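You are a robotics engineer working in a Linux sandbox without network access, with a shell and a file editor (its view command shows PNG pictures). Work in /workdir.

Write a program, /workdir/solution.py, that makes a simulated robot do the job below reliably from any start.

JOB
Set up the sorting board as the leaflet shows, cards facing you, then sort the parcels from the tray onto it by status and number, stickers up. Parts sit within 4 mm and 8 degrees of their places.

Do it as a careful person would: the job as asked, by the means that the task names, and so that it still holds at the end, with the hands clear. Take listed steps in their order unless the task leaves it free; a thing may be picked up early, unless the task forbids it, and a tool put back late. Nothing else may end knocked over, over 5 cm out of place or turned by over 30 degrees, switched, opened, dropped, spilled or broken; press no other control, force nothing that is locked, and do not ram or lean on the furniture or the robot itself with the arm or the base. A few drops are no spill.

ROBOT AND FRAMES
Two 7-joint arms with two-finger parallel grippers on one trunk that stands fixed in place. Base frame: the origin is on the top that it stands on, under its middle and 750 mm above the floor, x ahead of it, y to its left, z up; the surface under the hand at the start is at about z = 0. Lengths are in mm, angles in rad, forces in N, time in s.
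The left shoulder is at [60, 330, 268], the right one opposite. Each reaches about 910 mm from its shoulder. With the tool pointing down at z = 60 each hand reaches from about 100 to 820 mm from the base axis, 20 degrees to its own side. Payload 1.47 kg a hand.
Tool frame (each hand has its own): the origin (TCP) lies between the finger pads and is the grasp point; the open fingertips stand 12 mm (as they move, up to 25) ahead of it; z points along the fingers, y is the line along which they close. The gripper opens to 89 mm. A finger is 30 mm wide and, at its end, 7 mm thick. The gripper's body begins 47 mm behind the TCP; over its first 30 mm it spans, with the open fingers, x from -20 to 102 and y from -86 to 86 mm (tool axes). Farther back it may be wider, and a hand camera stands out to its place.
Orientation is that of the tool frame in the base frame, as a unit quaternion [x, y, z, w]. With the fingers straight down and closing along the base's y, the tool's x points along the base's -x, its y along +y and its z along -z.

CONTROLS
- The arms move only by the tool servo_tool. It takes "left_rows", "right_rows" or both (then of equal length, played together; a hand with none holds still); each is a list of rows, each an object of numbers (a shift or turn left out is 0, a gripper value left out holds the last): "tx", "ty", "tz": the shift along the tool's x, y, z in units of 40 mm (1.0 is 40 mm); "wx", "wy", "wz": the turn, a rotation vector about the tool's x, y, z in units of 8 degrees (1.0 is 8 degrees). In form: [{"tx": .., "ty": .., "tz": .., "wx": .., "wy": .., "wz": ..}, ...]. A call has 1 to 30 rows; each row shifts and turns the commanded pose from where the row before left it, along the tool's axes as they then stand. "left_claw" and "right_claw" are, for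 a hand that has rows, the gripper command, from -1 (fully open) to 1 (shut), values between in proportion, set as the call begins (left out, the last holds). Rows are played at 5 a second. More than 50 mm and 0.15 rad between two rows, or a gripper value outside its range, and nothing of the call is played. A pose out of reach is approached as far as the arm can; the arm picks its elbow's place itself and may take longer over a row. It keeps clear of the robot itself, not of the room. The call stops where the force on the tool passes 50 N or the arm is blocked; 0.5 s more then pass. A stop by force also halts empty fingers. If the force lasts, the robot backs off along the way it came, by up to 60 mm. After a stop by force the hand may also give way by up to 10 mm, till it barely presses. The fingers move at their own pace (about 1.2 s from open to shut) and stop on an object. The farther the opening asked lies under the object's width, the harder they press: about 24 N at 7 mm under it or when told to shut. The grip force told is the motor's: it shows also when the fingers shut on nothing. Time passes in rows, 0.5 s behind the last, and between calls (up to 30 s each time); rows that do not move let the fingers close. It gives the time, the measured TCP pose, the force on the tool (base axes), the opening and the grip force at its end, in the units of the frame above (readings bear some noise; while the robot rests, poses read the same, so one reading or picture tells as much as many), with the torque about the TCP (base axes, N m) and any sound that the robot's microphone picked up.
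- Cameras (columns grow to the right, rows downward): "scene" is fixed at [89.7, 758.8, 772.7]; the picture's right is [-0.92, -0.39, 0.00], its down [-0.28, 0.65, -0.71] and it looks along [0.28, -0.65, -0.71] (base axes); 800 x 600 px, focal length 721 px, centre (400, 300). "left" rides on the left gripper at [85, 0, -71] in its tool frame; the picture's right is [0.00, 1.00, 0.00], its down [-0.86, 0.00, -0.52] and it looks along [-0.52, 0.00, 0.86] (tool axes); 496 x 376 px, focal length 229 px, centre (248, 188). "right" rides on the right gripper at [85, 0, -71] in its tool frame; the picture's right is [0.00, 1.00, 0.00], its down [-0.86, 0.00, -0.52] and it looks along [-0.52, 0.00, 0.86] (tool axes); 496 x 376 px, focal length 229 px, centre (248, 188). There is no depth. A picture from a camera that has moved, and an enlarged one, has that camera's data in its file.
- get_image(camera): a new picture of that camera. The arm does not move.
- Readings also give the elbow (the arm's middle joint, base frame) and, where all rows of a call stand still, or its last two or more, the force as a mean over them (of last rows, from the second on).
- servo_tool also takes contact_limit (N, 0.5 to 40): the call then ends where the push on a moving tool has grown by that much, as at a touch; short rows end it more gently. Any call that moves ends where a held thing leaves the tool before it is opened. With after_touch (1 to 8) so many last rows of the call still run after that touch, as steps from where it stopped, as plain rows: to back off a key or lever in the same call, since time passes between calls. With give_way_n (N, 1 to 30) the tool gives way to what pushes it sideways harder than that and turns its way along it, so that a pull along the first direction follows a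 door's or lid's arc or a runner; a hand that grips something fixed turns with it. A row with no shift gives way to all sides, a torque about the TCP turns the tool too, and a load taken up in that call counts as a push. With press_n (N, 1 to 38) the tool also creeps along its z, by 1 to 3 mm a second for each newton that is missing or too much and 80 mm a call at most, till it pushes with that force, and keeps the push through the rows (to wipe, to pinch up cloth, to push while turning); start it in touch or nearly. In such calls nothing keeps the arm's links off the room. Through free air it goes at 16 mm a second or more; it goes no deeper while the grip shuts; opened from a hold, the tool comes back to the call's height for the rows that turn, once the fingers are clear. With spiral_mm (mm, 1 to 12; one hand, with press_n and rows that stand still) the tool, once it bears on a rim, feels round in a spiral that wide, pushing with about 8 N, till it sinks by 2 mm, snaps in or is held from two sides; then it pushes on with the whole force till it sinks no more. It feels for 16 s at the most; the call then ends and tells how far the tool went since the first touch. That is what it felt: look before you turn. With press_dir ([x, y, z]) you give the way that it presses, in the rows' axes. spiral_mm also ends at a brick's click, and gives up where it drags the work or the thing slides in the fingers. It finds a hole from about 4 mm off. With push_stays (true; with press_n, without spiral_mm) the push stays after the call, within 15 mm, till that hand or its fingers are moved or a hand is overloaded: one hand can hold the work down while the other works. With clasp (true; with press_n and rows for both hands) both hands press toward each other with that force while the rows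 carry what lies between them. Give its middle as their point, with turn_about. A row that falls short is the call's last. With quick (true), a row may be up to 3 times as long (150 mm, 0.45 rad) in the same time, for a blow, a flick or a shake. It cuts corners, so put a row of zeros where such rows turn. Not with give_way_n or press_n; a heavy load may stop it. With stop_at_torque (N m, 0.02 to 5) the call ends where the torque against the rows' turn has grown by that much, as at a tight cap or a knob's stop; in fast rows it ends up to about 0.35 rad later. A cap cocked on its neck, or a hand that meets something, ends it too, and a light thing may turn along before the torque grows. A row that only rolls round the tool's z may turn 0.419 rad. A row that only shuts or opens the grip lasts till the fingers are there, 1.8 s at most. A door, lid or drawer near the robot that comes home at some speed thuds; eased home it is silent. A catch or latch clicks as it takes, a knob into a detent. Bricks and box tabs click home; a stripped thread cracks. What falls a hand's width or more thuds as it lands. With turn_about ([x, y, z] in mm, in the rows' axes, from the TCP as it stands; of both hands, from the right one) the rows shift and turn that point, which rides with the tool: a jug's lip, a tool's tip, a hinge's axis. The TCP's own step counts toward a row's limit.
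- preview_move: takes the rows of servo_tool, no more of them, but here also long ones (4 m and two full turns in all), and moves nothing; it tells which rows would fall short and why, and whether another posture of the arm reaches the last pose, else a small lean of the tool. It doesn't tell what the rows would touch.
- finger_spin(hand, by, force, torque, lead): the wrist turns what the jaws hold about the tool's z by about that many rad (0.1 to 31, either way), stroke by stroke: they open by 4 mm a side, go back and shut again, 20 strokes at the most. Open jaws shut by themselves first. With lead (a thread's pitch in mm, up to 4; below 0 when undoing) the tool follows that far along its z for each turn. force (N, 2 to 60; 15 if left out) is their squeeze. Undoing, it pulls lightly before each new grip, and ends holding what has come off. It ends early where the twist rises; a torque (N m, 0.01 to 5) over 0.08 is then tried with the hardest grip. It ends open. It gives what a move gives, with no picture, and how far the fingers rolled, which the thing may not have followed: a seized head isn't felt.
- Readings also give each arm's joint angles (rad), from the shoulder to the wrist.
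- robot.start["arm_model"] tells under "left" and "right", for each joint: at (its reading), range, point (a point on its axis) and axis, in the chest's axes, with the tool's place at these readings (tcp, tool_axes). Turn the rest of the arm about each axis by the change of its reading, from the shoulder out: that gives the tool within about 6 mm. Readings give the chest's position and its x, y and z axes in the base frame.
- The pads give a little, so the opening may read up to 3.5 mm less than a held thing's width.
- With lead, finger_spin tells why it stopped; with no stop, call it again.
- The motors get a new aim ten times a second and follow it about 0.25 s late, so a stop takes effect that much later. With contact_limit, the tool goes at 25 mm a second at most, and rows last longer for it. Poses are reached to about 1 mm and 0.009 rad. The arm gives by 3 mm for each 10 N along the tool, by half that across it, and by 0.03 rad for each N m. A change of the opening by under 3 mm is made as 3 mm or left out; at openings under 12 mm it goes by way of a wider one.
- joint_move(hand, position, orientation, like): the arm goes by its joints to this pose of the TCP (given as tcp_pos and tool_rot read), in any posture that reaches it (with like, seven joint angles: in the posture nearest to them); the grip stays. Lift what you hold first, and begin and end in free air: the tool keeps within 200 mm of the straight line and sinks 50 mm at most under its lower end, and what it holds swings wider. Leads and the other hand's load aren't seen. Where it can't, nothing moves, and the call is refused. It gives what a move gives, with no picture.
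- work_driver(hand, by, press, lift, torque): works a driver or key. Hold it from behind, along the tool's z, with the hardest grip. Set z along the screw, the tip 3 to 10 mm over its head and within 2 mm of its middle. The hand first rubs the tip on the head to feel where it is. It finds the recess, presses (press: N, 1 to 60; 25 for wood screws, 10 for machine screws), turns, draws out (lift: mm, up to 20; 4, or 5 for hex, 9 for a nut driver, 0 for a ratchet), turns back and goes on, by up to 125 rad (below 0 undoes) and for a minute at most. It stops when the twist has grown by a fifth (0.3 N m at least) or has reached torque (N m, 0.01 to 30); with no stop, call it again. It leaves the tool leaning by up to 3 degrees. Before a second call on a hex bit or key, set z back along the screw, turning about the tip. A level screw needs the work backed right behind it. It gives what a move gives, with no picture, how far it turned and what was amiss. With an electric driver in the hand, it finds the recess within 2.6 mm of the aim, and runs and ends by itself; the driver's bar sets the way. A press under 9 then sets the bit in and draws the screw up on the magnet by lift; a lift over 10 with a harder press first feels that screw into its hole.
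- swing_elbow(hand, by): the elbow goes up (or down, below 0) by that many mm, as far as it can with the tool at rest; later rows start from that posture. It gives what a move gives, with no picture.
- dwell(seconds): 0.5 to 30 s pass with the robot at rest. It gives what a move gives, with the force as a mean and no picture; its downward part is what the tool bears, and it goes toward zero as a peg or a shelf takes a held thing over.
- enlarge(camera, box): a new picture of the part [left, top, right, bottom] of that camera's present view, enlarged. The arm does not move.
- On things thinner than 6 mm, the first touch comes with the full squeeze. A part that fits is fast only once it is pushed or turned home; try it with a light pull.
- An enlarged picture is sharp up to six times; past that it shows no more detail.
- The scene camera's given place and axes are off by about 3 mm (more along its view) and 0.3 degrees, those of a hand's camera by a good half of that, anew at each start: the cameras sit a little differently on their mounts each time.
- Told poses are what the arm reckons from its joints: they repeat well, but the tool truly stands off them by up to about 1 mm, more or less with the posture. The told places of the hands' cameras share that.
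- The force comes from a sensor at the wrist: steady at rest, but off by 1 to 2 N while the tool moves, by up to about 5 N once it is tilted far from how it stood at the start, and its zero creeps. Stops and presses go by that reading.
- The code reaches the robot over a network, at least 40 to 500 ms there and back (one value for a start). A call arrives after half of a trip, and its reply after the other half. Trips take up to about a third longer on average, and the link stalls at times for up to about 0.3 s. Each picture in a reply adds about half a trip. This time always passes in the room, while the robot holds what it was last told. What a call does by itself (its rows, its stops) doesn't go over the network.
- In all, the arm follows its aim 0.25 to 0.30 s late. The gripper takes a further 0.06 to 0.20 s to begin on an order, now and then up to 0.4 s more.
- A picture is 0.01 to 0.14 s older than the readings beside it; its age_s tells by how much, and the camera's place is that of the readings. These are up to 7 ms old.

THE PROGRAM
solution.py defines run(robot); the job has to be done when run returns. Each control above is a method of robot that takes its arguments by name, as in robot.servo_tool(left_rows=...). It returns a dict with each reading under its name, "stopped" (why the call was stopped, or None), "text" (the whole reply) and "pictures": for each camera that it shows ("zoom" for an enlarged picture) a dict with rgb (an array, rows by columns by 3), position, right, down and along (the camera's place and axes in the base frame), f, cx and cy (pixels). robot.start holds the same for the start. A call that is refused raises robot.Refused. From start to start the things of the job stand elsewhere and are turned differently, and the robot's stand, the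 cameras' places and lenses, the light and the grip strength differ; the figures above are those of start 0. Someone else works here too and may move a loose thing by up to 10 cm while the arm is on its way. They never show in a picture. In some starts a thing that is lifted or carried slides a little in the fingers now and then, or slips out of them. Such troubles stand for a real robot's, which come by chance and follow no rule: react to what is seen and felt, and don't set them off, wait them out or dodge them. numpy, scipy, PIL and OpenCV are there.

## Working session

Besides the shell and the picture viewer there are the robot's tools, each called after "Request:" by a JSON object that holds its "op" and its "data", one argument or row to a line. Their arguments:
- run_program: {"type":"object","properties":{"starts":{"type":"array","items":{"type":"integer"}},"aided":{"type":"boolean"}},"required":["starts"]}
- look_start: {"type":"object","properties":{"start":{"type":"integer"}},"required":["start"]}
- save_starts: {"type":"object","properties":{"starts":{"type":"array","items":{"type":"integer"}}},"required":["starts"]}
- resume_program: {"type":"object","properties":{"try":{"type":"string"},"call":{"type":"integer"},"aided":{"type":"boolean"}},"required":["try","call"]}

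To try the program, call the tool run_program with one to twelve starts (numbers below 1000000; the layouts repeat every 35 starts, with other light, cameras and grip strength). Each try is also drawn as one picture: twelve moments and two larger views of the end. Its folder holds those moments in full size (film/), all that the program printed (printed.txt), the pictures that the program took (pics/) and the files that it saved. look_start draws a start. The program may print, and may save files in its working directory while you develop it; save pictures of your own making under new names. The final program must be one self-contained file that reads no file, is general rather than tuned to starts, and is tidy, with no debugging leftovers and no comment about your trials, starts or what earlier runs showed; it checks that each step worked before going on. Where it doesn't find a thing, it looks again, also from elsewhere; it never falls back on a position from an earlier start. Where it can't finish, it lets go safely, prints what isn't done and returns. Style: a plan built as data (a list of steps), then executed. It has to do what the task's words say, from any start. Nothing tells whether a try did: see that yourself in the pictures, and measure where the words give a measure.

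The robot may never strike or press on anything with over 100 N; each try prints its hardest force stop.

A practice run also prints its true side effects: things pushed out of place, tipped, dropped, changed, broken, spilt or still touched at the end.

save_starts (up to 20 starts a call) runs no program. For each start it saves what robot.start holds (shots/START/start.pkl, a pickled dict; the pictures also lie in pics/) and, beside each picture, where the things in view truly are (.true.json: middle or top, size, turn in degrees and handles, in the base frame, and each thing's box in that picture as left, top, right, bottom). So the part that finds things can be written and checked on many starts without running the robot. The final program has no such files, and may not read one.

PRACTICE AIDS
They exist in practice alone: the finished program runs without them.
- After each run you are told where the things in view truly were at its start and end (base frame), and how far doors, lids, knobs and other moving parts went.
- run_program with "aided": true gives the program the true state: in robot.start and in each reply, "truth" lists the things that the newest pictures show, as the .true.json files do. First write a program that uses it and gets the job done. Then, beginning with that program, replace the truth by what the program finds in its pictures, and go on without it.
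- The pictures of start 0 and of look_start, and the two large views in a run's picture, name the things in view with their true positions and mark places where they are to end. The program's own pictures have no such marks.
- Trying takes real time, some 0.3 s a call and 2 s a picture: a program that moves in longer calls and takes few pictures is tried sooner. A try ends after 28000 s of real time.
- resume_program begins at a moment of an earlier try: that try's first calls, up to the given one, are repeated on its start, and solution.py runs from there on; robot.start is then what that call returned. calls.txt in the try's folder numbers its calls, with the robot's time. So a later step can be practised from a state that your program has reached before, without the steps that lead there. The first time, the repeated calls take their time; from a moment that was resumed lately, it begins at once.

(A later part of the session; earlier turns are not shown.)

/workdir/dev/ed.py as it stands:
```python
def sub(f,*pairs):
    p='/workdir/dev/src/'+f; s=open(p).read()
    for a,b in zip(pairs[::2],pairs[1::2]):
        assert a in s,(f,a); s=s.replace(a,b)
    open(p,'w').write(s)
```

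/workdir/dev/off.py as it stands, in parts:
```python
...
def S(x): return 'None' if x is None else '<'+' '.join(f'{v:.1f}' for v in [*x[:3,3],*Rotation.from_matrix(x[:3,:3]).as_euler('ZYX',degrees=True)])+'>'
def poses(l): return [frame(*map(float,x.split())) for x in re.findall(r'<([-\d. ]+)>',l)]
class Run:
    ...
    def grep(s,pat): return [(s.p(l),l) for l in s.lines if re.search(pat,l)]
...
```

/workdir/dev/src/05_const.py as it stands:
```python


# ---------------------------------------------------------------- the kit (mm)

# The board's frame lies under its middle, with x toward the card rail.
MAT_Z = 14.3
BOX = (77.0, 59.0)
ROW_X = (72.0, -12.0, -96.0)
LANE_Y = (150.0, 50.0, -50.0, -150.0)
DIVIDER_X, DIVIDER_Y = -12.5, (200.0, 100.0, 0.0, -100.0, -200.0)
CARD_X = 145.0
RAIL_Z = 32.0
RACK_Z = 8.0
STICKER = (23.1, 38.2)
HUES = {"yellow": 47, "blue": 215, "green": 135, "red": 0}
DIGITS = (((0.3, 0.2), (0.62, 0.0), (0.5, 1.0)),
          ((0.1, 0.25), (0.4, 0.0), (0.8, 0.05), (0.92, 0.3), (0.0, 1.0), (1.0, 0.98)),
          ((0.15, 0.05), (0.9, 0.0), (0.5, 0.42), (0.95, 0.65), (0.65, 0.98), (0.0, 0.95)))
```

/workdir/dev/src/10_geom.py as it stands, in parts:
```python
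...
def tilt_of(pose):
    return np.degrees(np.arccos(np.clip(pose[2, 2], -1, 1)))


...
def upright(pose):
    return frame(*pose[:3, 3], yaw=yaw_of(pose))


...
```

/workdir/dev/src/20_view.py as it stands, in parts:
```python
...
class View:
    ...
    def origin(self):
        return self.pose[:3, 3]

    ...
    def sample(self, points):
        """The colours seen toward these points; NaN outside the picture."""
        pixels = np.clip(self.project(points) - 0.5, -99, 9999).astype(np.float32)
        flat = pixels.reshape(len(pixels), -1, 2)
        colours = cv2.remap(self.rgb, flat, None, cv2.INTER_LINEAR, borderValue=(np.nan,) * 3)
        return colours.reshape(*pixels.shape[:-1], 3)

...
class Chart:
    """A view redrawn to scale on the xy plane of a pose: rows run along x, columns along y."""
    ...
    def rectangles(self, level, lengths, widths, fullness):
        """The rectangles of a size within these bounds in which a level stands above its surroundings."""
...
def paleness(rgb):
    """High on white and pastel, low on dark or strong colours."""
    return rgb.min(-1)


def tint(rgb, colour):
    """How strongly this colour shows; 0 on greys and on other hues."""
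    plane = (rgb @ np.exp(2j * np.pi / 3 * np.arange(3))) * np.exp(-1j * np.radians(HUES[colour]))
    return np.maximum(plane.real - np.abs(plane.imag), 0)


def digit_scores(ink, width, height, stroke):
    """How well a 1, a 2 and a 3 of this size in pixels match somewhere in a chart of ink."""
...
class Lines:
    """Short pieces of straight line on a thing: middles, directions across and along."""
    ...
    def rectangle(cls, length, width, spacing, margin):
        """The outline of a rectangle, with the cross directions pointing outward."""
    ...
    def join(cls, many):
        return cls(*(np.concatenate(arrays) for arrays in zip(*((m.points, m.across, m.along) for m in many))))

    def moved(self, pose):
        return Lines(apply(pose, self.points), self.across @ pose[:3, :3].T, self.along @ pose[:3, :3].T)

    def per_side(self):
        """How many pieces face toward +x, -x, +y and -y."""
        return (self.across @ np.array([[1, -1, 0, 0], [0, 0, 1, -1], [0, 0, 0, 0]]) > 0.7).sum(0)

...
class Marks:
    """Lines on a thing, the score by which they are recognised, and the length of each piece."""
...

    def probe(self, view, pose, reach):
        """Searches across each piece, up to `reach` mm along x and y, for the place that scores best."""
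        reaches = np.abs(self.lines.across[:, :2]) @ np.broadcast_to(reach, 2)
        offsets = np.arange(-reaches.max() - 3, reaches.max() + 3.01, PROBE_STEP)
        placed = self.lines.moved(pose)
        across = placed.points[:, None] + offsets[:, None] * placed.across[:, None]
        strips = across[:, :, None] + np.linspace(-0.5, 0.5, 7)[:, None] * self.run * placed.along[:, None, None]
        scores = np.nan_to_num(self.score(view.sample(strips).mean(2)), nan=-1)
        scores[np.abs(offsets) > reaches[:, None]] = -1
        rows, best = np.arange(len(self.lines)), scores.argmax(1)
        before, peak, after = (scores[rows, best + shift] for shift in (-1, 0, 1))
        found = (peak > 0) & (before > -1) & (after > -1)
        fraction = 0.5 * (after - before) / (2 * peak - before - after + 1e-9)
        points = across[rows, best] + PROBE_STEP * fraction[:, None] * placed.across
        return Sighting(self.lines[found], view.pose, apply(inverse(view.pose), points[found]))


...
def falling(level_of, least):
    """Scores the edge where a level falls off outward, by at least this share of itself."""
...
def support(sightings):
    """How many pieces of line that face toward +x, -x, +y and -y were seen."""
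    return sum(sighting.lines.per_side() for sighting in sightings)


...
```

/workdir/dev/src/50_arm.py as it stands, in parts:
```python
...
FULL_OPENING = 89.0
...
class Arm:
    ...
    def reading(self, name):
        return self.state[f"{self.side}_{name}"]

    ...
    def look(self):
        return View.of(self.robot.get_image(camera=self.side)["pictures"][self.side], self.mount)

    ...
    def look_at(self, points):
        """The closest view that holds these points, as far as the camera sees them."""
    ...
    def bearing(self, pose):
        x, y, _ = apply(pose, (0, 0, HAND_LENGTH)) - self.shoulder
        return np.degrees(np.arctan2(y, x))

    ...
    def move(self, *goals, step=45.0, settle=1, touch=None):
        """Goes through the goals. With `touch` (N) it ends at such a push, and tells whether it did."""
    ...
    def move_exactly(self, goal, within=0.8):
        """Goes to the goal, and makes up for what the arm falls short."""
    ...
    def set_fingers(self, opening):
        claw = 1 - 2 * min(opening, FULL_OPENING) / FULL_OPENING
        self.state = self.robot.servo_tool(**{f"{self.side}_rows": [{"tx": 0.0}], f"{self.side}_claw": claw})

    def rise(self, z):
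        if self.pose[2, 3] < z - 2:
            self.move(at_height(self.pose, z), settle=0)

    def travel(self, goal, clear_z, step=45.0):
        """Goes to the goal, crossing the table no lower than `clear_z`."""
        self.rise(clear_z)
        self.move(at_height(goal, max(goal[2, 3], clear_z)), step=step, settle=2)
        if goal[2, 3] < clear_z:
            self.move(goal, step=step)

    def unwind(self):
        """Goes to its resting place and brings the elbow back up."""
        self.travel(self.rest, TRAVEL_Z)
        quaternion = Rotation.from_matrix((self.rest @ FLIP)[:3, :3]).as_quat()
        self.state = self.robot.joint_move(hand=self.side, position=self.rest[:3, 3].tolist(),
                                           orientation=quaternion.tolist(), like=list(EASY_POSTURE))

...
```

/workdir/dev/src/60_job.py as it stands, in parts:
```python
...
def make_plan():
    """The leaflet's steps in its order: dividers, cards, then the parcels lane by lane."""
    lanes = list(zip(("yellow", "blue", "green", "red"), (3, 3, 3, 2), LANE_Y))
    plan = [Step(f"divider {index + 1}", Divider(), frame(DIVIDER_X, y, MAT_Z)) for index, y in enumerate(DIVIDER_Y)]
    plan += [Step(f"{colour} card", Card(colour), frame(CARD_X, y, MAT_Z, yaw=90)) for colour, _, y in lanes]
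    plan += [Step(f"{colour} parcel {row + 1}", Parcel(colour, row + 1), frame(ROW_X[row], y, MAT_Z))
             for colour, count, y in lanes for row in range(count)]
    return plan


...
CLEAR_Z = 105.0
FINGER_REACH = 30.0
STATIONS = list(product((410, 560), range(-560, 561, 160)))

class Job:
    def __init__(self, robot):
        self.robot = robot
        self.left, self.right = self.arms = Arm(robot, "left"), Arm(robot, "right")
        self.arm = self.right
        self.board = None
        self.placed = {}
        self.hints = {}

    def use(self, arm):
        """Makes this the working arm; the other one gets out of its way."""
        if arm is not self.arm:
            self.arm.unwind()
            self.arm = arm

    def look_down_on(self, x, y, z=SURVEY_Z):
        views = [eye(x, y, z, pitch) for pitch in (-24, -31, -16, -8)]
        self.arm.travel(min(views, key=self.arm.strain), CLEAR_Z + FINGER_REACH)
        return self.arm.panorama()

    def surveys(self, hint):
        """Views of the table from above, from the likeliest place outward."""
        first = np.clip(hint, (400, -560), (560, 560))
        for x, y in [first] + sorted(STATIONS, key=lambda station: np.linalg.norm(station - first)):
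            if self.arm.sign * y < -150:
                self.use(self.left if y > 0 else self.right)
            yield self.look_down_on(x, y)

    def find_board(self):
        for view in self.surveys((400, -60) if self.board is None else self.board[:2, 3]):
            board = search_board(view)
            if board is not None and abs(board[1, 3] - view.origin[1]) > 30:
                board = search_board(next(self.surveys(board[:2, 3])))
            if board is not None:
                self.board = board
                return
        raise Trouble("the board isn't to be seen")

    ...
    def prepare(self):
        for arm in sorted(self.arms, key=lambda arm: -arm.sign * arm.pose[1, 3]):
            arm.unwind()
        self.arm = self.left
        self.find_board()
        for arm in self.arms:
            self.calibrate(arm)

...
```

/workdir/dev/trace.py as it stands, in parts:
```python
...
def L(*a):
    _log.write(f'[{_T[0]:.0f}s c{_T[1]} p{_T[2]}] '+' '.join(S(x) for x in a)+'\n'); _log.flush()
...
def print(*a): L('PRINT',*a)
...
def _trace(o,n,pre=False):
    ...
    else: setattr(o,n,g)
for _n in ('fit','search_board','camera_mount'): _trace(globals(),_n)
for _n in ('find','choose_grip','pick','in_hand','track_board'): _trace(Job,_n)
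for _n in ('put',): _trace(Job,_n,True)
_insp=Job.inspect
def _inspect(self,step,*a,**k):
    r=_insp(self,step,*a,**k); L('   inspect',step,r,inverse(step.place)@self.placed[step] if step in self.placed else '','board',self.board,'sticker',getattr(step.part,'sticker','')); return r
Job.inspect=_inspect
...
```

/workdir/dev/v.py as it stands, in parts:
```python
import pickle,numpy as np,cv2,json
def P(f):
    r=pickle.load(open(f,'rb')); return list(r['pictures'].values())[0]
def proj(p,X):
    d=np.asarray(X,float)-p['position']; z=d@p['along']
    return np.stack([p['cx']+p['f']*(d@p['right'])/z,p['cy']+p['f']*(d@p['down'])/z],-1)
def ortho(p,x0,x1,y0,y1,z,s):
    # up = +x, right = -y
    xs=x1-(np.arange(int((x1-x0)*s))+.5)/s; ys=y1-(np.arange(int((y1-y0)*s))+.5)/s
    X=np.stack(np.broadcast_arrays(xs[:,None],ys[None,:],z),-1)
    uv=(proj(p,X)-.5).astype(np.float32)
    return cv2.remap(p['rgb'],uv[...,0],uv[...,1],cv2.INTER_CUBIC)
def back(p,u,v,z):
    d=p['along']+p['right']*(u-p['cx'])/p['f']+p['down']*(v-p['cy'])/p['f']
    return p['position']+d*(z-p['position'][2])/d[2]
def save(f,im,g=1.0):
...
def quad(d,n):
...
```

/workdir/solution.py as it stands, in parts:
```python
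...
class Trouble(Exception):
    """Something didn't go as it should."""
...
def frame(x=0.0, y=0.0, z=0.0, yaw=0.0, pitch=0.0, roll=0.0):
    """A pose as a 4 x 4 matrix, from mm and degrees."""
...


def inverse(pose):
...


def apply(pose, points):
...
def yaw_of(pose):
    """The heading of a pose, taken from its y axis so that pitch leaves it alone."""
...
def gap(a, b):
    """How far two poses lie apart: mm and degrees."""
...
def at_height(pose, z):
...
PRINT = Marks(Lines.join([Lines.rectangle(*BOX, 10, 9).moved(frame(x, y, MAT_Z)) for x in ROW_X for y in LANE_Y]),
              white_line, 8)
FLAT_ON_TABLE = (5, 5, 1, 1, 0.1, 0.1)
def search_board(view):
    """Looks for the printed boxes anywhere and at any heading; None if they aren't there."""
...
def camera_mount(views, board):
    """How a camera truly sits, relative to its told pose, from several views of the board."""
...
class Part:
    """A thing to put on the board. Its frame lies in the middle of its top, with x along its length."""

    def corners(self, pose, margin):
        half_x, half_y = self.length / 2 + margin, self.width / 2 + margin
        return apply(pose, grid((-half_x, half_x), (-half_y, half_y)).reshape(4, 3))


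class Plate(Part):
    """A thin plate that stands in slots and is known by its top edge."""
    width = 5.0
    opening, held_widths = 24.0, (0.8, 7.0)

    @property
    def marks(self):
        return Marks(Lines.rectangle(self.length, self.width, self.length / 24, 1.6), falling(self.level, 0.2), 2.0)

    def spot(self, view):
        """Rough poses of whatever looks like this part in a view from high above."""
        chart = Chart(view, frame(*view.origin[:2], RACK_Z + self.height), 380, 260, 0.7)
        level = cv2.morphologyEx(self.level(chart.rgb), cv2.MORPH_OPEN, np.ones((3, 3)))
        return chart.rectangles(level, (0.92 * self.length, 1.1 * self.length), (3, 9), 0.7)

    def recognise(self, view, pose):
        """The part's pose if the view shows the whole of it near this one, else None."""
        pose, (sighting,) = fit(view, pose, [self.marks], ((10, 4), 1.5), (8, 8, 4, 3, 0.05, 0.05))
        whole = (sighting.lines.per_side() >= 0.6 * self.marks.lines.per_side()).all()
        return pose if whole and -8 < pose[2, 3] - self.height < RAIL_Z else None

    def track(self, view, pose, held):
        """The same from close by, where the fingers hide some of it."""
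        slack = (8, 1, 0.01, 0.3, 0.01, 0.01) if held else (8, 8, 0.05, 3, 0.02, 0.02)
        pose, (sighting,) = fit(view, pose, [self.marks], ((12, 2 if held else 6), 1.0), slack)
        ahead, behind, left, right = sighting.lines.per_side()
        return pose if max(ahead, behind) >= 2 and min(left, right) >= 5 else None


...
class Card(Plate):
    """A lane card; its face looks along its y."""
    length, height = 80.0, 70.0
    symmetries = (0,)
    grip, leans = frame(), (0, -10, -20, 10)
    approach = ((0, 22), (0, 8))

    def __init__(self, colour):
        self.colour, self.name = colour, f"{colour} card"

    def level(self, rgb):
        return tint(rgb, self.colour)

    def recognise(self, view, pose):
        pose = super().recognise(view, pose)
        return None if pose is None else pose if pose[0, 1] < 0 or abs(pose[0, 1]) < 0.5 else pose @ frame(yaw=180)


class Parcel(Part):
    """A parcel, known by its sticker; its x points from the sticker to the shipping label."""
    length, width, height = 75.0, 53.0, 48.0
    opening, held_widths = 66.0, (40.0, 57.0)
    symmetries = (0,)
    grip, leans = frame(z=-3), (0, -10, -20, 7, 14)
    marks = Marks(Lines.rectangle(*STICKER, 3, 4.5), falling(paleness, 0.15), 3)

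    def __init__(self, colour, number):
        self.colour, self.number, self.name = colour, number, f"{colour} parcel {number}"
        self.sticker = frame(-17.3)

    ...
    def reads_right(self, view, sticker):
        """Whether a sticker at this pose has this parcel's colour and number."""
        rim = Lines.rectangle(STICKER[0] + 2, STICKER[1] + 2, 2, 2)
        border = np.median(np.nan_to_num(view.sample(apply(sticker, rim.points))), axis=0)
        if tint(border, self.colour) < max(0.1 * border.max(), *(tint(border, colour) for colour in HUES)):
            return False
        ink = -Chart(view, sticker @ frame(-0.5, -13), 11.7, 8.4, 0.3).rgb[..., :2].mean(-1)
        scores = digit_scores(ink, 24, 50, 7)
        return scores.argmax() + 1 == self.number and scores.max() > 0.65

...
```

```bash
cd /workdir/dev && cp -r src /tmp/src_v1 && cat > src/40_parts.py <<'E'


# ---------------------------------------------------------------- the parts

class Part:
    """A thing to put on the board. Its frame lies in the middle of its top, with x along its length.

    spot() gives rough poses from high above, recognise() makes sure of one in an enlarged view,
    pinpoint() measures it from just above, and in_hand() measures it between the fingers.
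    """
    symmetries = (0,)

    def corners(self, pose, margin):
        half_x, half_y = self.length / 2 + margin, self.width / 2 + margin
        return apply(pose, list(product((-half_x, half_x), (-half_y, half_y), (0, -self.visible_depth))))


class Plate(Part):
    """A thin plate that stands in slots and is known by its top edge."""
    width = 5.0
    opening, held_widths, release = 24.0, (2.0, 7.0), 18.0

    @property
    def marks(self):
        return Marks(Lines.rectangle(self.length, self.width, self.length / 24, 1.6), falling(self.level, 0.2), 2.0)

    def fit_top(self, view, pose, marks):
        pose, sightings = fit(view, pose, [marks], ((10, 5), 1.5), (8, 8, 4, 3, 0.01, 0.01))
        whole = (support(sightings) >= 0.6 * marks.lines.per_side()).all()
        return pose if whole and -8 < pose[2, 3] - self.height < RAIL_Z + 4 else None

    def sits(self, error, tolerance):
        """Whether it is down in its slots, in which its top may lean to either side."""
        x, y, z = np.abs(error[:3, 3])
        return x < tolerance + 0.5 and y < 7 and z < 6 and abs(yaw_of(error)) < 2.5


class Divider(Plate):
    name = "divider"
    length, height, visible_depth = 278.0, 45.0, 0.0
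    leans = (0,)
    lookout, viewpoint = (0, 0), (0, 0)
    entry, nudges, unseated = -3.0, ((0, 0), (0, 0), (-2, 2), (-2, -2)), 14.0

    @staticmethod
    def level(rgb):
        return paleness(rgb)

    def grip(self, pose, lean):
        return frame(58, 0, -9)

    def recognise(self, view, pose):
        return self.fit_top(view, pose, self.marks)

    def follow(self, view, pose, reach, slack):
        pose, sightings = fit(view, pose, [self.marks], ((12, reach), 1.0), slack)
        ahead, behind, left, right = support(sightings)
        return pose if max(ahead, behind) >= 2 and min(left, right) >= 5 else None

    def pinpoint(self, view, pose):
        return self.follow(view, pose, 6, (8, 8, 0.05, 3, 0.02, 0.02))

    def in_hand(self, view, hand, held):
        pose = self.follow(view, hand @ held, 2, (8, 1, 0.01, 0.3, 0.01, 0.01))
        return None if pose is None else at_height(upright(inverse(hand) @ pose), held[2, 3])


class Card(Plate):
    """A lane card; its face looks along its y."""
    length, height, visible_depth = 80.0, 70.0, 70.0
    leans = (0, -10, -20, 10)
    lookout, viewpoint = (0, 50), (0, 130)
    entry, nudges, unseated = 0.0, ((0, 0), (0, 0), (2.2, 0), (-2.2, 0), (0, 2), (0, -2), (4, 0), (-4, 0)), 8.0

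    def __init__(self, colour):
        self.colour, self.name = colour, f"{colour} card"

    def level(self, rgb):
        return tint(rgb, self.colour)

    def grip(self, pose, lean):
        return frame(z=-7, pitch=lean)

    def recognise(self, view, pose):
        if apply(inverse(pose), view.origin)[1] < 0:
            pose = pose @ frame(yaw=180)
        marks = self.marks
        pose = self.fit_top(view, pose, replace(marks, lines=marks.lines[marks.lines.across[:, 1] < 0.5]))
        if pose is None or apply(inverse(pose), view.origin)[1] < 30:
            return None
        return pose if self.shows_face(view, pose) else pose @ frame(yaw=180)

    def shows_face(self, view, pose):
        """Whether the side toward the camera has the coloured border; the back is white."""
        def strength(points):
            colours = np.nan_to_num(view.sample(apply(pose, list(points))))
            return np.median(self.level(colours) / (colours.max(-1) + 1))
        border = strength(product((-38, 38), [self.width / 2], range(-40, -9, 3)))
        return border > 0.62 * strength(product(range(-35, 36, 5), [0], [0]))

    def pinpoint(self, view, pose):
        return self.fit_top(view, pose, self.marks)

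    def in_hand(self, view, hand, held):
        top = self.marks.lines
        x = apply(held, top.points)[:, 0]
        foot = top[top.across @ held[0, :3] > 0.5].moved(frame(z=-self.height))
        marks = [Marks(top[(x > 20) | (x < -36)], falling(self.level, 0.1), 2), Marks(foot, falling(paleness, 0.1), 2)]
        guesses = [frame(z=-slid) @ hand @ held @ frame(pitch=pitch)
                   for pitch in (0, -9, 9) for slid in range(0, 21, 5)]
        pose, (top, foot) = best_fit(view, guesses, marks, ((6, 1.5), 1.5), (8, 1, 8, 0.3, 4, 0.01))
        return inverse(hand) @ pose if min(*top.lines.per_side(), len(foot.lines)) >= 2 else None


class Parcel(Part):
    """A parcel, known by its sticker; its x points from the sticker to the shipping label."""
    length, width, height, visible_depth = 75.0, 53.0, 48.0, 0.0
    opening, held_widths, release = 64.0, (40.0, 57.0), 8.0
    leans = (0, -10, -20, 7, 14)
    lookout, viewpoint = (-55, 0), (0, 0)
    entry, nudges, unseated = 0.0, ((0, 0),) * 3, 7.0
    panel = Marks(Lines.rectangle(*STICKER, 3, 4.5), panel_edge, 3)
    label = Marks(Lines.rectangle(0, 28, 2, 0)[15:30], falling(greyness, 0.15), 2)

    def __init__(self, colour, number):
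        self.colour, self.number, self.name = colour, number, f"{colour} parcel {number}"
        self.sticker = frame(-17.5)

    @property
    def marks(self):
        return self.panel.moved(self.sticker)

    def grip(self, pose, lean):
        return frame(z=np.clip(33 - pose[2, 3], -8, 0), pitch=lean)

    def spot(self, view):
        chart = Chart(view, frame(*view.origin[:2], 46), 380, 260, 0.7)
        level = cv2.morphologyEx(paleness(chart.rgb), cv2.MORPH_OPEN, np.ones((2, 2)))
        stickers = [pose @ frame(yaw=yaw) for pose in chart.rectangles(level, (33, 44), (19, 28), 0.85)
                    for yaw in (-90, 90)]
        return [sticker @ inverse(self.sticker) for sticker in stickers if self.reads_right(view, sticker)]

    def reads_right(self, view, sticker):
        """Whether a sticker at this pose has this parcel's colour and number."""
        rim = Lines.rectangle(STICKER[0] + 2, STICKER[1] + 2, 2, 2)
        border = np.median(np.nan_to_num(view.sample(apply(sticker, rim.points))), axis=0)
        if tint(border, self.colour) < max(0.1 * border.max(), *(tint(border, colour) for colour in HUES)):
            return False
        ink = -Chart(view, sticker @ frame(-0.5, -13), 11.7, 8.4, 0.3).rgb[..., :2].mean(-1)
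        scores = digit_scores(ink, 24, 50, 7)
        return scores.argmax() + 1 == self.number and scores.max() > 0.65

    def fit_sticker(self, view, poses, slack):
        """The pose of the sticker that lies nearest to where it would be at one of these poses."""
        guesses = []
        for sticker in (pose @ self.sticker for pose in poses):
            chart = Chart(view, sticker, 40, 40, 0.4)
            patches = [patch @ frame(yaw=yaw) for yaw in (-90, 90)
                       for patch in chart.rectangles(paleness(chart.rgb), (32, 45), (16, 30), 0.85)]
            guesses += [sticker] + sorted(patches, key=lambda patch: sum(gap(patch, sticker)))[:1]
        sticker, sightings = best_fit(view, guesses, [self.panel], (3, 1.5, 1.0), slack)
        return sticker if (support(sightings) >= 0.5 * self.panel.lines.per_side()).all() else None

    def recognise(self, view, pose):
        sticker = self.fit_sticker(view, [pose], (5, 5, 10, 5, 0.3, 0.3))
        return sticker @ inverse(self.sticker) if sticker is not None and self.reads_right(view, sticker) else None

    def pinpoint(self, view, pose):
        """Also finds the parcel's middle: sticker and label lie at set distances from its two ends."""
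        sticker = self.fit_sticker(view, [pose], (5, 5, 5, 5, 0.3, 0.3))
        if sticker is None or not self.reads_right(view, sticker):
            return None
        edge, sightings = fit(view, sticker @ frame(49.5), [self.label], (8, 1), (5, 0.01, 0.01, 5, 0.01, 0.01))
        if support(sightings).sum() >= 8:
            ahead = (inverse(sticker) @ edge)[0, 3] + LABEL_TO_END
            self.sticker[0, 3] = (STICKER_TO_END - ahead) / 2
        return upright(sticker @ inverse(self.sticker))

    def in_hand(self, view, hand, held):
        """The fingers square the parcel up, which shows how its sticker lies on it."""
        sticker = self.fit_sticker(view, [frame(z=-slid) @ hand @ held for slid in (0, 8, 16)], (5, 3, 5, 5, 5, 0.5))
        if sticker is None:
            return None
        seen = inverse(hand) @ sticker @ inverse(self.sticker)
        pitch = np.degrees(np.arctan2(seen[0, 2], seen[2, 2]))
        held = frame(seen[0, 3], 0, seen[2, 3], pitch=pitch) @ frame(yaw=180 * (seen[1, 1] < 0))
        self.sticker = upright(inverse(hand @ held) @ sticker)
        return held

    def sits(self, error, tolerance):
        return np.hypot(*error[:2, 3]) < tolerance and abs(error[2, 3]) < 9 and gap(error, frame())[1] < 5
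E
python3 - <<'E'
from ed import sub
sub('40_parts.py','''    def fit_top(self''','''    def spot(self, view):
        chart = Chart(view, frame(*view.origin[:2], RACK_Z + self.height), 380, 260, 0.7)
        level = cv2.morphologyEx(self.level(chart.rgb), cv2.MORPH_OPEN, np.ones((3, 3)))
        return chart.rectangles(level, (0.92 * self.length, 1.1 * self.length), (3, 9), 0.7)

    def fit_top(self''')
sub('05_const.py','STICKER = (23.1, 38.2)\n','STICKER = (23.1, 38.2)\nSTICKER_TO_END, LABEL_TO_END = 17.7, 3.7\n')
sub('20_view.py','''def tint(''','''def greyness(rgb):
    """High on black and white alike, low on cardboard."""
    return 255 * (rgb[..., 2] + 8) / (rgb[..., 0] + 8)


def tint(''','''    def probe(self''','''    def moved(self, pose, every=1):
        return replace(self, lines=self.lines[::every].moved(pose))

    def probe(self''')
s=open('src/60_job.py').read()
a=s.index('    def find_board(self)')
s=s[:a].replace("        self.hints = {}\n","        self.last_seen = {}\n        self.held = None\n")+'''    def board_guesses(self, view):
        """Where the board may be, judging by its print or by a parcel that is on it."""
        yield search_board(view)
        for step, pose in self.placed.items():
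            if isinstance(step.part, Parcel):
                yield from (upright(seen @ inverse(pose)) for seen in self.sightings(step.part, view, view.origin))

    def find_board(self):
        for view in self.surveys((400, -60) if self.board is None else self.board[:2, 3]):
            for guess in self.board_guesses(view):
                if guess is not None and self.track_board(view, guess):
                    return
        raise Trouble("the board isn't to be seen")

    def track_board(self, view, guess):
        """Brings the board's pose up to date from a view; False if it isn't near the guess."""
        parts = [step.part.marks.moved(pose, every=2 if isinstance(step.part, Divider) else 4)
                 for step, pose in self.placed.items() if not isinstance(step.part, Card)]
        guesses = [at_height(guess, 0) @ frame(x) for x in (0, -5, 5)]
        board, sightings = best_fit(view, guesses, [PRINT] + parts, (3.0, 1.0), FLAT_ON_TABLE)
        ahead, behind, left, right = support(sightings)
        if min(ahead + behind, left + right) < 18:
            return False
        self.board = upright(board)
        return True

    def calibrate(self, arm):
        self.use(arm)
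        self.find_board()
        views = []
        for z, turn in ((210, 0), (210, 70), (125, 70), (125, 0), (125, -70), (210, -70)):
            spot = frame(*self.board[:2, 3], z)
            self.use(arm)
            arm.travel(spot @ frame(yaw=arm.bearing(spot) + turn), CLEAR_Z + FINGER_REACH)
            views.append(arm.look())
        mount, self.board = camera_mount(views, self.board)
        arm.mount = arm.mount @ mount

    def clear_arms(self):
        for arm in sorted(self.arms, key=lambda arm: -arm.sign * arm.pose[1, 3]):
            arm.unwind()

    def sightings(self, part, view, near):
        """The poses at which a view shows the part, nearest first."""
        for rough in sorted(part.spot(view), key=lambda pose: np.linalg.norm(pose[:2, 3] - near[:2])):
            if all(gap(rough, self.board @ pose)[0] > 15 for step, pose in self.placed.items() if step.part is not part):
                pose = part.recognise(self.arm.look_at(part.corners(rough, 20)), rough)
                if pose is not None:
                    yield pose

    def find(self, part):
        beside_board = np.array([400, self.board[1, 3] + (400 if isinstance(part, Parcel) else -340)])
        for view in self.surveys(self.last_seen.get(part, beside_board)):
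            for pose in self.sightings(part, view, self.last_seen.get(part, self.board[:2, 3])):
                self.last_seen[part] = pose[:2, 3]
                return pose
        raise Trouble(f"no {part.name} is to be seen")

    def choose_grip(self, step, pose):
        """The arm, the hand's pose on the part, and the part's way round that are easiest together."""
        part, options = step.part, []
        for arm, yaw, lean, turn in product(self.arms, (0, 180), part.leans, part.symmetries):
            grip = frame(yaw=yaw) @ part.grip(pose, lean)
            top = frame(z=part.height, yaw=turn)
            hands = [pose @ grip, self.board @ step.place @ top @ grip]
            strain = max(arm.strain(frame(z=z) @ hand) for hand in hands for z in (0, 90))
            twist = max(abs(arm.twist(hand)) for hand in hands)
            options.append((strain + 0.3 * abs(lean) + 0.02 * twist + 2 * (arm is not self.arm), arm, grip, top))
        return min(options, key=lambda option: option[0])[1:]

    def holds(self, part):
        return part.held_widths[0] < self.arm.reading("gripper_width") < part.held_widths[1]

    def pick(self, part, pose, grip):
        """Takes hold of the part, and tells where it then is."""
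        arm = self.arm
        arm.travel(frame(z=60) @ upright(pose) @ grip, CLEAR_Z + FINGER_REACH)
        pose = part.pinpoint(arm.look_at(part.corners(pose, 20)), pose)
        if pose is None:
            raise Trouble(f"the {part.name} isn't where it was")
        arm.set_fingers(part.opening)
        arm.move_exactly(frame(z=38) @ pose @ grip, within=1.8)
        if arm.move(pose @ grip, step=5, touch=6) and gap(arm.pose, pose @ grip)[0] > 9:
            raise Trouble("the fingers met something")
        arm.set_fingers(0)
        if not self.holds(part):
            raise Trouble(f"the fingers missed the {part.name}")
        self.held = inverse(arm.pose) @ pose
        return pose

    def measure_held(self, part):
        arm = self.arm
        self.last_seen[part] = (arm.pose @ self.held)[:2, 3]
        held = part.in_hand(arm.look_at(part.corners(arm.pose @ self.held, 12)), arm.pose, self.held)
        if not self.holds(part):
            raise Trouble(f"the {part.name} has left the fingers")
        if held is not None:
            self.held = held

    def lower(self, seat, start):
        """Feels its way down to the hand pose `seat`, from this far above, and tells how far short it stops."""
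        arm = self.arm
        if not arm.move(frame(z=start) @ seat, step=5, touch=6):
            arm.move(frame(z=-7) @ seat, step=1.5, touch=4)
        return arm.pose[2, 3] - seat[2, 3]

    def hover(self, part, pose):
        """Carries the held part to above this pose, clear of all that is on the board."""
        self.arm.rise((at_height(self.arm.pose @ self.held, CLEAR_Z + part.height) @ inverse(self.held))[2, 3], step=20)
        self.arm.move(at_height(pose, CLEAR_Z + part.height) @ inverse(self.held), step=30, settle=2)

    def set_down(self, step, top):
        """Brings the held part home to its place, as the height at which it stops confirms."""
        arm, part = self.arm, step.part

        def seat(x=0.0, y=0.0, z=0.0):
            return self.board @ step.place @ frame(x, y, z) @ top @ inverse(self.held)

        for x, y in part.nudges:
            self.hover(part, seat(*part.lookout) @ self.held)
            if not self.track_board(arm.look(), self.board):
                raise Trouble("the board isn't where it was")
            self.hover(part, seat() @ self.held)
            self.measure_held(part)
            arm.move_exactly(seat(x + part.entry, y, 62), within=1.8)
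            if self.lower(seat(x + part.entry, y), 9 if isinstance(part, Parcel) else 23) < part.unseated:
                break
        else:
            raise Trouble(f"the {part.name} doesn't go down into its place")
        if part.entry:
            lift = arm.pose[2, 3] - seat()[2, 3] + 3
            arm.move(seat(x + part.entry, y, lift), seat(0, y, lift), step=1.5, touch=5)
            arm.move(frame(z=-8) @ arm.pose, step=1.5, touch=4)

    def put_back(self, part, pose):
        self.hover(part, pose)
        self.measure_held(part)
        self.lower(pose @ inverse(self.held), 23)

    def let_go(self, part):
        arm = self.arm
        if arm.reading("gripper_width") < part.held_widths[1]:
            arm.set_fingers(arm.reading("gripper_width") + part.release)
        if self.held is not None:
            self.last_seen[part], self.held = (arm.pose @ self.held)[:2, 3], None
        arm.rise(CLEAR_Z + FINGER_REACH, step=20)
        arm.set_fingers(FULL_OPENING)

    def inspect(self, step, tolerance):
        """Looks whether the step's part sits in its place, to within so many mm."""
        part, goal = step.part, step.place @ frame(z=step.part.height)
        self.placed.pop(step, None)
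        while not self.track_board(self.look_down_on(*(self.board @ goal @ frame(*part.viewpoint))[:2, 3], 400),
                                   self.board):
            before = self.board
            self.find_board()
            if gap(before, self.board)[0] < 3:
                raise Trouble("the board can't be made out")
        pose = part.recognise(self.arm.look_at(part.corners(self.board @ goal, 20)), self.board @ goal)
        if pose is None or not part.sits(inverse(self.board @ goal) @ pose, tolerance):
            return False
        self.placed[step] = inverse(self.board) @ pose
        return True

    def put(self, step):
        part = step.part
        if self.arm.is_contorted:
            self.arm.unwind()
        if part in self.last_seen and self.inspect(step, AIMED_FOR):
            return
        pose = self.find(part)
        if isinstance(part, Parcel):
            on_board = (np.abs(inverse(self.board) @ pose)[:2, 3] < BOARD_HALF).all()
            part.height = pose[2, 3] - (MAT_Z if on_board else TRAY_Z)
        arm, grip, top = self.choose_grip(step, pose)
        self.use(arm)
        try:
            pose = self.pick(part, pose, grip)
            self.set_down(step, top)
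        except Trouble:
            if self.held is not None and self.holds(part):
                self.put_back(part, pose)
            raise
        finally:
            self.let_go(part)
        if not self.inspect(step, AIMED_FOR):
            raise Trouble("it doesn't sit in its place")

    def check(self, step):
        if not self.inspect(step, ALLOWED):
            self.put(step)

    def persist(self, label, action, *arguments):
        """Tries an action till it goes through, and tells whether it did."""
        for _ in range(ATTEMPTS):
            try:
                action(*arguments)
                return True
            except (Trouble, self.robot.Refused) as trouble:
                print(f"{label}: {trouble}")
        return False

    def execute(self, plan):
        agenda = [("making room", self.clear_arms)]
        agenda += [(f"{arm.side} camera", self.calibrate, arm) for arm in self.arms]
        agenda += [(step.label, action, step) for action in (self.put, self.check) for step in plan]
        finished = all(self.persist(*item) for item in agenda)
        self.persist("clearing the hands", self.clear_arms)
        undone = [step.label for step in plan if step not in self.placed]
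        print("Done." if finished else "Not done: " + ", ".join(undone))


def run(robot):
    Job(robot).execute(make_plan())
'''
s=s.replace("STATIONS = ","AIMED_FOR, ALLOWED = 2.8, 3.6\nATTEMPTS = 5\nSTATIONS = ").replace("self.arm = self.right\n","self.arm = self.left\n")
open('src/60_job.py','w').write(s)
sub('05_const.py','MAT_Z = 14.3\n','BOARD_HALF = (160.0, 215.0)\nMAT_Z = 14.3\n','RACK_Z = 8.0\n','RACK_Z = 8.0\nTRAY_Z = 3.0\n')
sub('50_arm.py','''    def rise(self, z):
        if self.pose[2, 3] < z - 2:
            self.move(at_height(self.pose, z), settle=0)''','''    def rise(self, z, step=45.0):
        if self.pose[2, 3] < z - 3:
            self.move(at_height(self.pose, z), step=step, settle=0)''')
s=open('trace.py').read()
s=s.replace("('find','choose_grip','pick','in_hand','track_board')","('find','choose_grip','pick','lower')").replace("for _n in ('put',)","for _n in ('put','put_back','check')")
s=s.replace("for _n in ('fit','search_board','camera_mount'): _trace(globals(),_n)","""for _n in ('search_board','camera_mount'): _trace(globals(),_n)
_fit=fit; _bf=best_fit; _depth=[0]
def fit(*a):
    r=_fit(*a)
    if not _depth[0]: L('   fit',a[1],'->',r)
    return r
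def best_fit(*a):
    _depth[0]=1; r=_bf(*a); _depth[0]=0; L('   bfit',a[1][0],'->',r[0],r[1][0],support(r[1])); return r
_mh=Job.measure_held
def _measure_held(self,part):
    b=self.held; _mh(self,part); L('   in_hand',part,b,'->',self.held if self.held is not b else 'NONE')
Job.measure_held=_measure_held""")
s=s.replace("inverse(step.place)@self.placed[step]","inverse(step.place@frame(z=step.part.height))@self.placed[step]")
open('trace.py','w').write(s)
E
cd .. && dev/mk.sh dev/trace.py; python3 -c "
exec(open('solution.py').read()); print(Parcel.label.lines.across[[0,-1]],Parcel.label.lines.points[[0,-1]])" 2>&1 | tail -1; python3 -c "
import glob
exec(''.join(open(f).read() for f in sorted(glob.glob('/workdir/dev/src/*.py')))); print(Parcel.label.lines.across[[0,-1]],Parcel.label.lines.points[[0,-1]])"
```

```text
1085 solution.py
AttributeError: 'NoneType' object has no attribute 'write'
[[1. 0. 0.]
 [1. 0. 0.]] [[  0. -14.   0.]
 [  0.  14.   0.]]
```

```bash
cd /workdir/dev && cat > t3.py <<'E'
from off import *
for d in ('011_start8','012_start0','012_start3','012_start25','012_start29'):
    R=Run(d); out=[]
    for p,l in R.grep(r'>> put .*card'):
        part=Card(l.split()[5]); a,b=R.view(p+1),R.view(p+2); v=replace(a,rgb=np.vstack([a.rgb,b.rgb]))
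        ro=part.spot(v); z=R.view(p+3)
        out.append(part.colour[0]+' '.join(S(part.recognise(z,r)).replace(' 0.0','').replace(' -0.0','') for r in ro))
    print(d[4:],*out)
    out=[]
    for p,l in R.grep(r'in_hand .*card'):
        held=poses(l)[0]; H=R.hand[p]; part=Card(l.split()[4])
        T=[np.array(t.split('TRUTH')[1].split()[2:7],float) for q,t in R.grep('TRUTH \w+ card') if q<=p]
        T=[t for t in T if t[2]>80][-1]; t=time.time(); h=part.in_hand(R.view(p-1),H,held)
        out.append('None' if h is None else str(np.round([*(apply(H@h,[0,0,-35])-T[:3]),tilt_of(H@h),T[4]],1)))
    print('   ',*out,round(time.time()-t,1))
    E=[]
    for p,l in R.grep(r'in_hand .*parcel'):
        w=l.split(); part=Parcel(w[4],int(w[6])); held=poses(l)[0]; H=R.hand[p]; t=time.time(); h=part.in_hand(R.view(p),H,held)
        E.append([np.nan]*2 if h is None else gap(h,poses(l)[1]))
    print('   ',np.round(np.array(E)[:,0],1),round(time.time()-t,1))
E
python3 t3.py
```

```text
start8 y<530.5 -378.3 79.1 92.9> y<530.5 -378.3 79.7 92.9> b<488.2 -292.8 79.7 93.1> bNone g<526.6 -290.6 78.4 92.9> g r<493.6 -380.6 77.0 93.0> r
    [0.7 0.1 1.5 0.4 0. ] [0.7 0.9 0.9 0.1 0. ] None [0.4 0.4 0.5 0.5 0. ] [0.2 0.3 1.  0.3 0. ] None 1.0
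    [0.2 0.2 0.1 0.2 0.2 0.2 0.2 0.2 0.2 0.2] 0.5
start0 y<539.4 -482.4 77.2 91.7> b<496.8 -396.6 77.1 91.8> g<535.5 -395.4 76.4 91.7> r<500.6 -484.9 75.8 91.7> r
    [ 1.  -0.9 -0.4  0.4  0. ] [ 0.1 -1.2 -0.9  0.2  0. ] [ 0.9 -0.8 -1.7  0.3  1. ] [-0.2 -0.3 -0.6  0.9  0. ] None 1.0
    [0.2 0.3 0.2 0.2 0.2 0.2 0.3 0.2 0.1 0.2 0.2] 0.4
start3 yNone <546.4 -366.7 77.9 92.0> b<504.2 -280.5 80.1 92.1> g<543.8 -278.6 78.0 91.9> g r<509.2 -368.4 77.1 91.9>
    [ 1.4 -0.1  1.4  0.5  0. ] [ 1.1 -0.4  0.5  0.2  0. ] [1.2 0.1 1.  0.4 0. ] None [ 0.8 -0.6  1.4  0.4  0. ] 0.9
    [0.1 0.2 0.1 0.1 0.2 0.3 0.1 0.2 0.1 0.3 0.2] 0.4
start25 y<550.2 -382.3 77.0 86.8> b<516.6 -292.5 77.8 86.9> g<555.2 -293.9 75.8 86.8> g r<512.3 -380.4 75.3 86.8>
    [ 0.9 -0.9 -0.3  0.3  0. ] [ 0.7 -0.4 -0.7  0.3  0. ] [ 0.7 -1.6 -1.2  0.6  0. ] [ 0.5 -1.3 -1.  12.1 12. ] [ 0.4 -0.4 -0.9  0.4  0. ] 0.8
    [0.2 0.2 0.1 0.2 0.2 0.2 0.6 0.1 0.1 0.1] 0.4
start29 y<501.1 -382.0 76.2 89.0> y bNone g<502.7 -294.1 75.9 89.0> g r<463.4 -381.7 74.2 89.0>
    [-0.   1.3 -0.8  0.6  0. ] [ 0.3  0.7 -2.1 12.  12. ] [-0.2  0.5 -2.4  0.5  0. ] [ 0.   0.5 -2.8  0.3  0. ] [ 0.4 -2.8 59.9 12.4 46. ] [-0.7  0.8 -1.9  0.3  0. ] 0.8
    [0.2 0.1 0.2 0.2 0.3 0.3 0.1 0.3 0.2 0.2 0.3] 0.5/workdir/dev/t3.py:12: SyntaxWarning: invalid escape sequence '\w'
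  T=[np.array(t.split('TRUTH')[1].split()[2:7],float) for q,t in R.grep('TRUTH \w+ card') if q<=p]
```

```bash
cd /workdir && grep -n -B12 -A14 -E 'TRUTH lane card .* 46 ' runs/012_start29/log.txt | sed -E 's/q \[[^]]*\]//' | grep -v 'divider\|parcel' | cut -c1-190
```

```text
461-[473s c359 p140]    pick  green card <447.4 -45.4 83.6 92.5 -0.0 0.0> <0.0 0.0 0.0 0.0 0.0 0.0> -> <0.2 0.1 -0.4 -0.2 0.2 0.3>
462-[474s c360 p140]       . s r 3  <446.6 -38.0 174.7 93.5 -0.3 -0.3> F [ 0.1  0.3 -0.3] w 4.80 
463-[474s c360 p140]    TRUTH lane card 446.0 -25.0 148.0 -86.0 12 80.0 5.0 70.0
464-[474s c361 p141]    fit <298.1 4.5 0.0 3.3 0.0 0.0> -> (<297.7 4.6 -1.8 3.3 0.0 0.1>, ([24 25 14 46], [0 0 0 0], [0 0 0 0], [ 3  0 14 14], [ 3  0 18 19], [ 0  0  4 14], [0 0 0 0], [13 13
465-[474s c361 p141]    track_board   -> True
466-[474s c362 p142]    fit <446.5 -37.8 174.3 93.3 -0.1 -0.1> -> (<446.3 -42.7 174.3 93.3 -0.1 -0.1>, ([ 3  0 10 14]))
467-[474s c362 p142]    in_hand  green card <0.2 0.1 -0.4 -0.2 0.2 0.3> -> <-4.7 0.6 -0.3 -0.1 0.2 0.3>
468-[476s c363 p142]       . s r 3  <447.9 -35.0 106.7 93.2 -0.2 0.1> F [ 0.4 -6.6  5. ] w 4.80 
469-[476s c363 p142]    TRUTH lane card 441.0 66.0 49.0 -87.0 2 80.0 5.0 70.0
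470-[476s c363 p142]    TRUTH lane card 447.0 -23.0 85.0 -87.0 43 80.0 5.0 70.0
471-[477s c364 p142]       . s r 2  <445.6 -33.0 104.6 93.4 0.0 0.0> F [ 0.2 -6.6  5.1] w 4.80 
472-[477s c364 p142]    TRUTH lane card 439.0 66.0 50.0 -88.0 3 80.0 5.0 70.0
473:[477s c364 p142]    TRUTH lane card 445.0 -22.0 85.0 -87.0 46 80.0 5.0 70.0
474-[480s c365 p142]       . s r 9 {'contact_limit': 6} <444.8 -31.8 90.0 93.5 -0.1 0.1> F [ 0.1 -5.2  4.3] w 4.80 
475-[480s c365 p142]    TRUTH lane card 439.0 66.0 50.0 -88.0 2 80.0 5.0 70.0
476-[480s c365 p142]    TRUTH lane card 444.0 -22.0 74.0 -87.0 57 80.0 5.0 70.0
477-[482s c366 p142]       . s r 11 {'contact_limit': 4} <445.6 -31.4 79.4 93.4 0.1 -0.1> F [ 0.2 -2.5  2. ] w 4.80  stopped in row 10 (right hand): TOUCH; the commanded pose now lies on the
478-[482s c366 p142]    TRUTH lane card 440.0 65.0 49.0 -87.0 1 80.0 5.0 70.0
479-[482s c366 p142]    TRUTH lane card 445.0 -23.0 66.0 -87.0 64 80.0 5.0 70.0
480-[484s c367 p142]       . s r 1 {'right_claw': 0.49} <443.6 -29.6 79.1 93.4 0.6 0.0> F [-0.2  0.4 -0.1] w 22.80 
481-[484s c367 p142]    TRUTH lane card 440.0 64.0 49.0 -87.0 0 80.0 5.0 70.0
482-[484s c367 p142]    TRUTH lane card 447.0 -45.0 54.0 -177.0 90 80.0 5.0 70.0
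483-[485s c368 p142]       . s r 3  <443.4 -30.0 135.0 93.4 0.5 -0.1> F [-0.3  0.4 -0.4] w 22.80 
484-[485s c368 p142]    TRUTH lane card 445.0 -45.0 54.0 3.0 90 80.0 5.0 70.0
485-[487s c369 p142]       . s r 1 {'right_claw': -1.0} <443.6 -29.9 134.8 93.4 0.5 0.0> F [-0.5  0.6 -0.4] w 88.80 
486-[487s c369 p142]    TRUTH lane card 446.0 -45.0 54.0 -177.0 90 80.0 5.0 70.0
487-[491s c370 p142]       . s r 17  <397.3 -37.2 300.2 0.4 -24.1 -0.2> F [-0.4  0.3  0. ] w 88.80 
```

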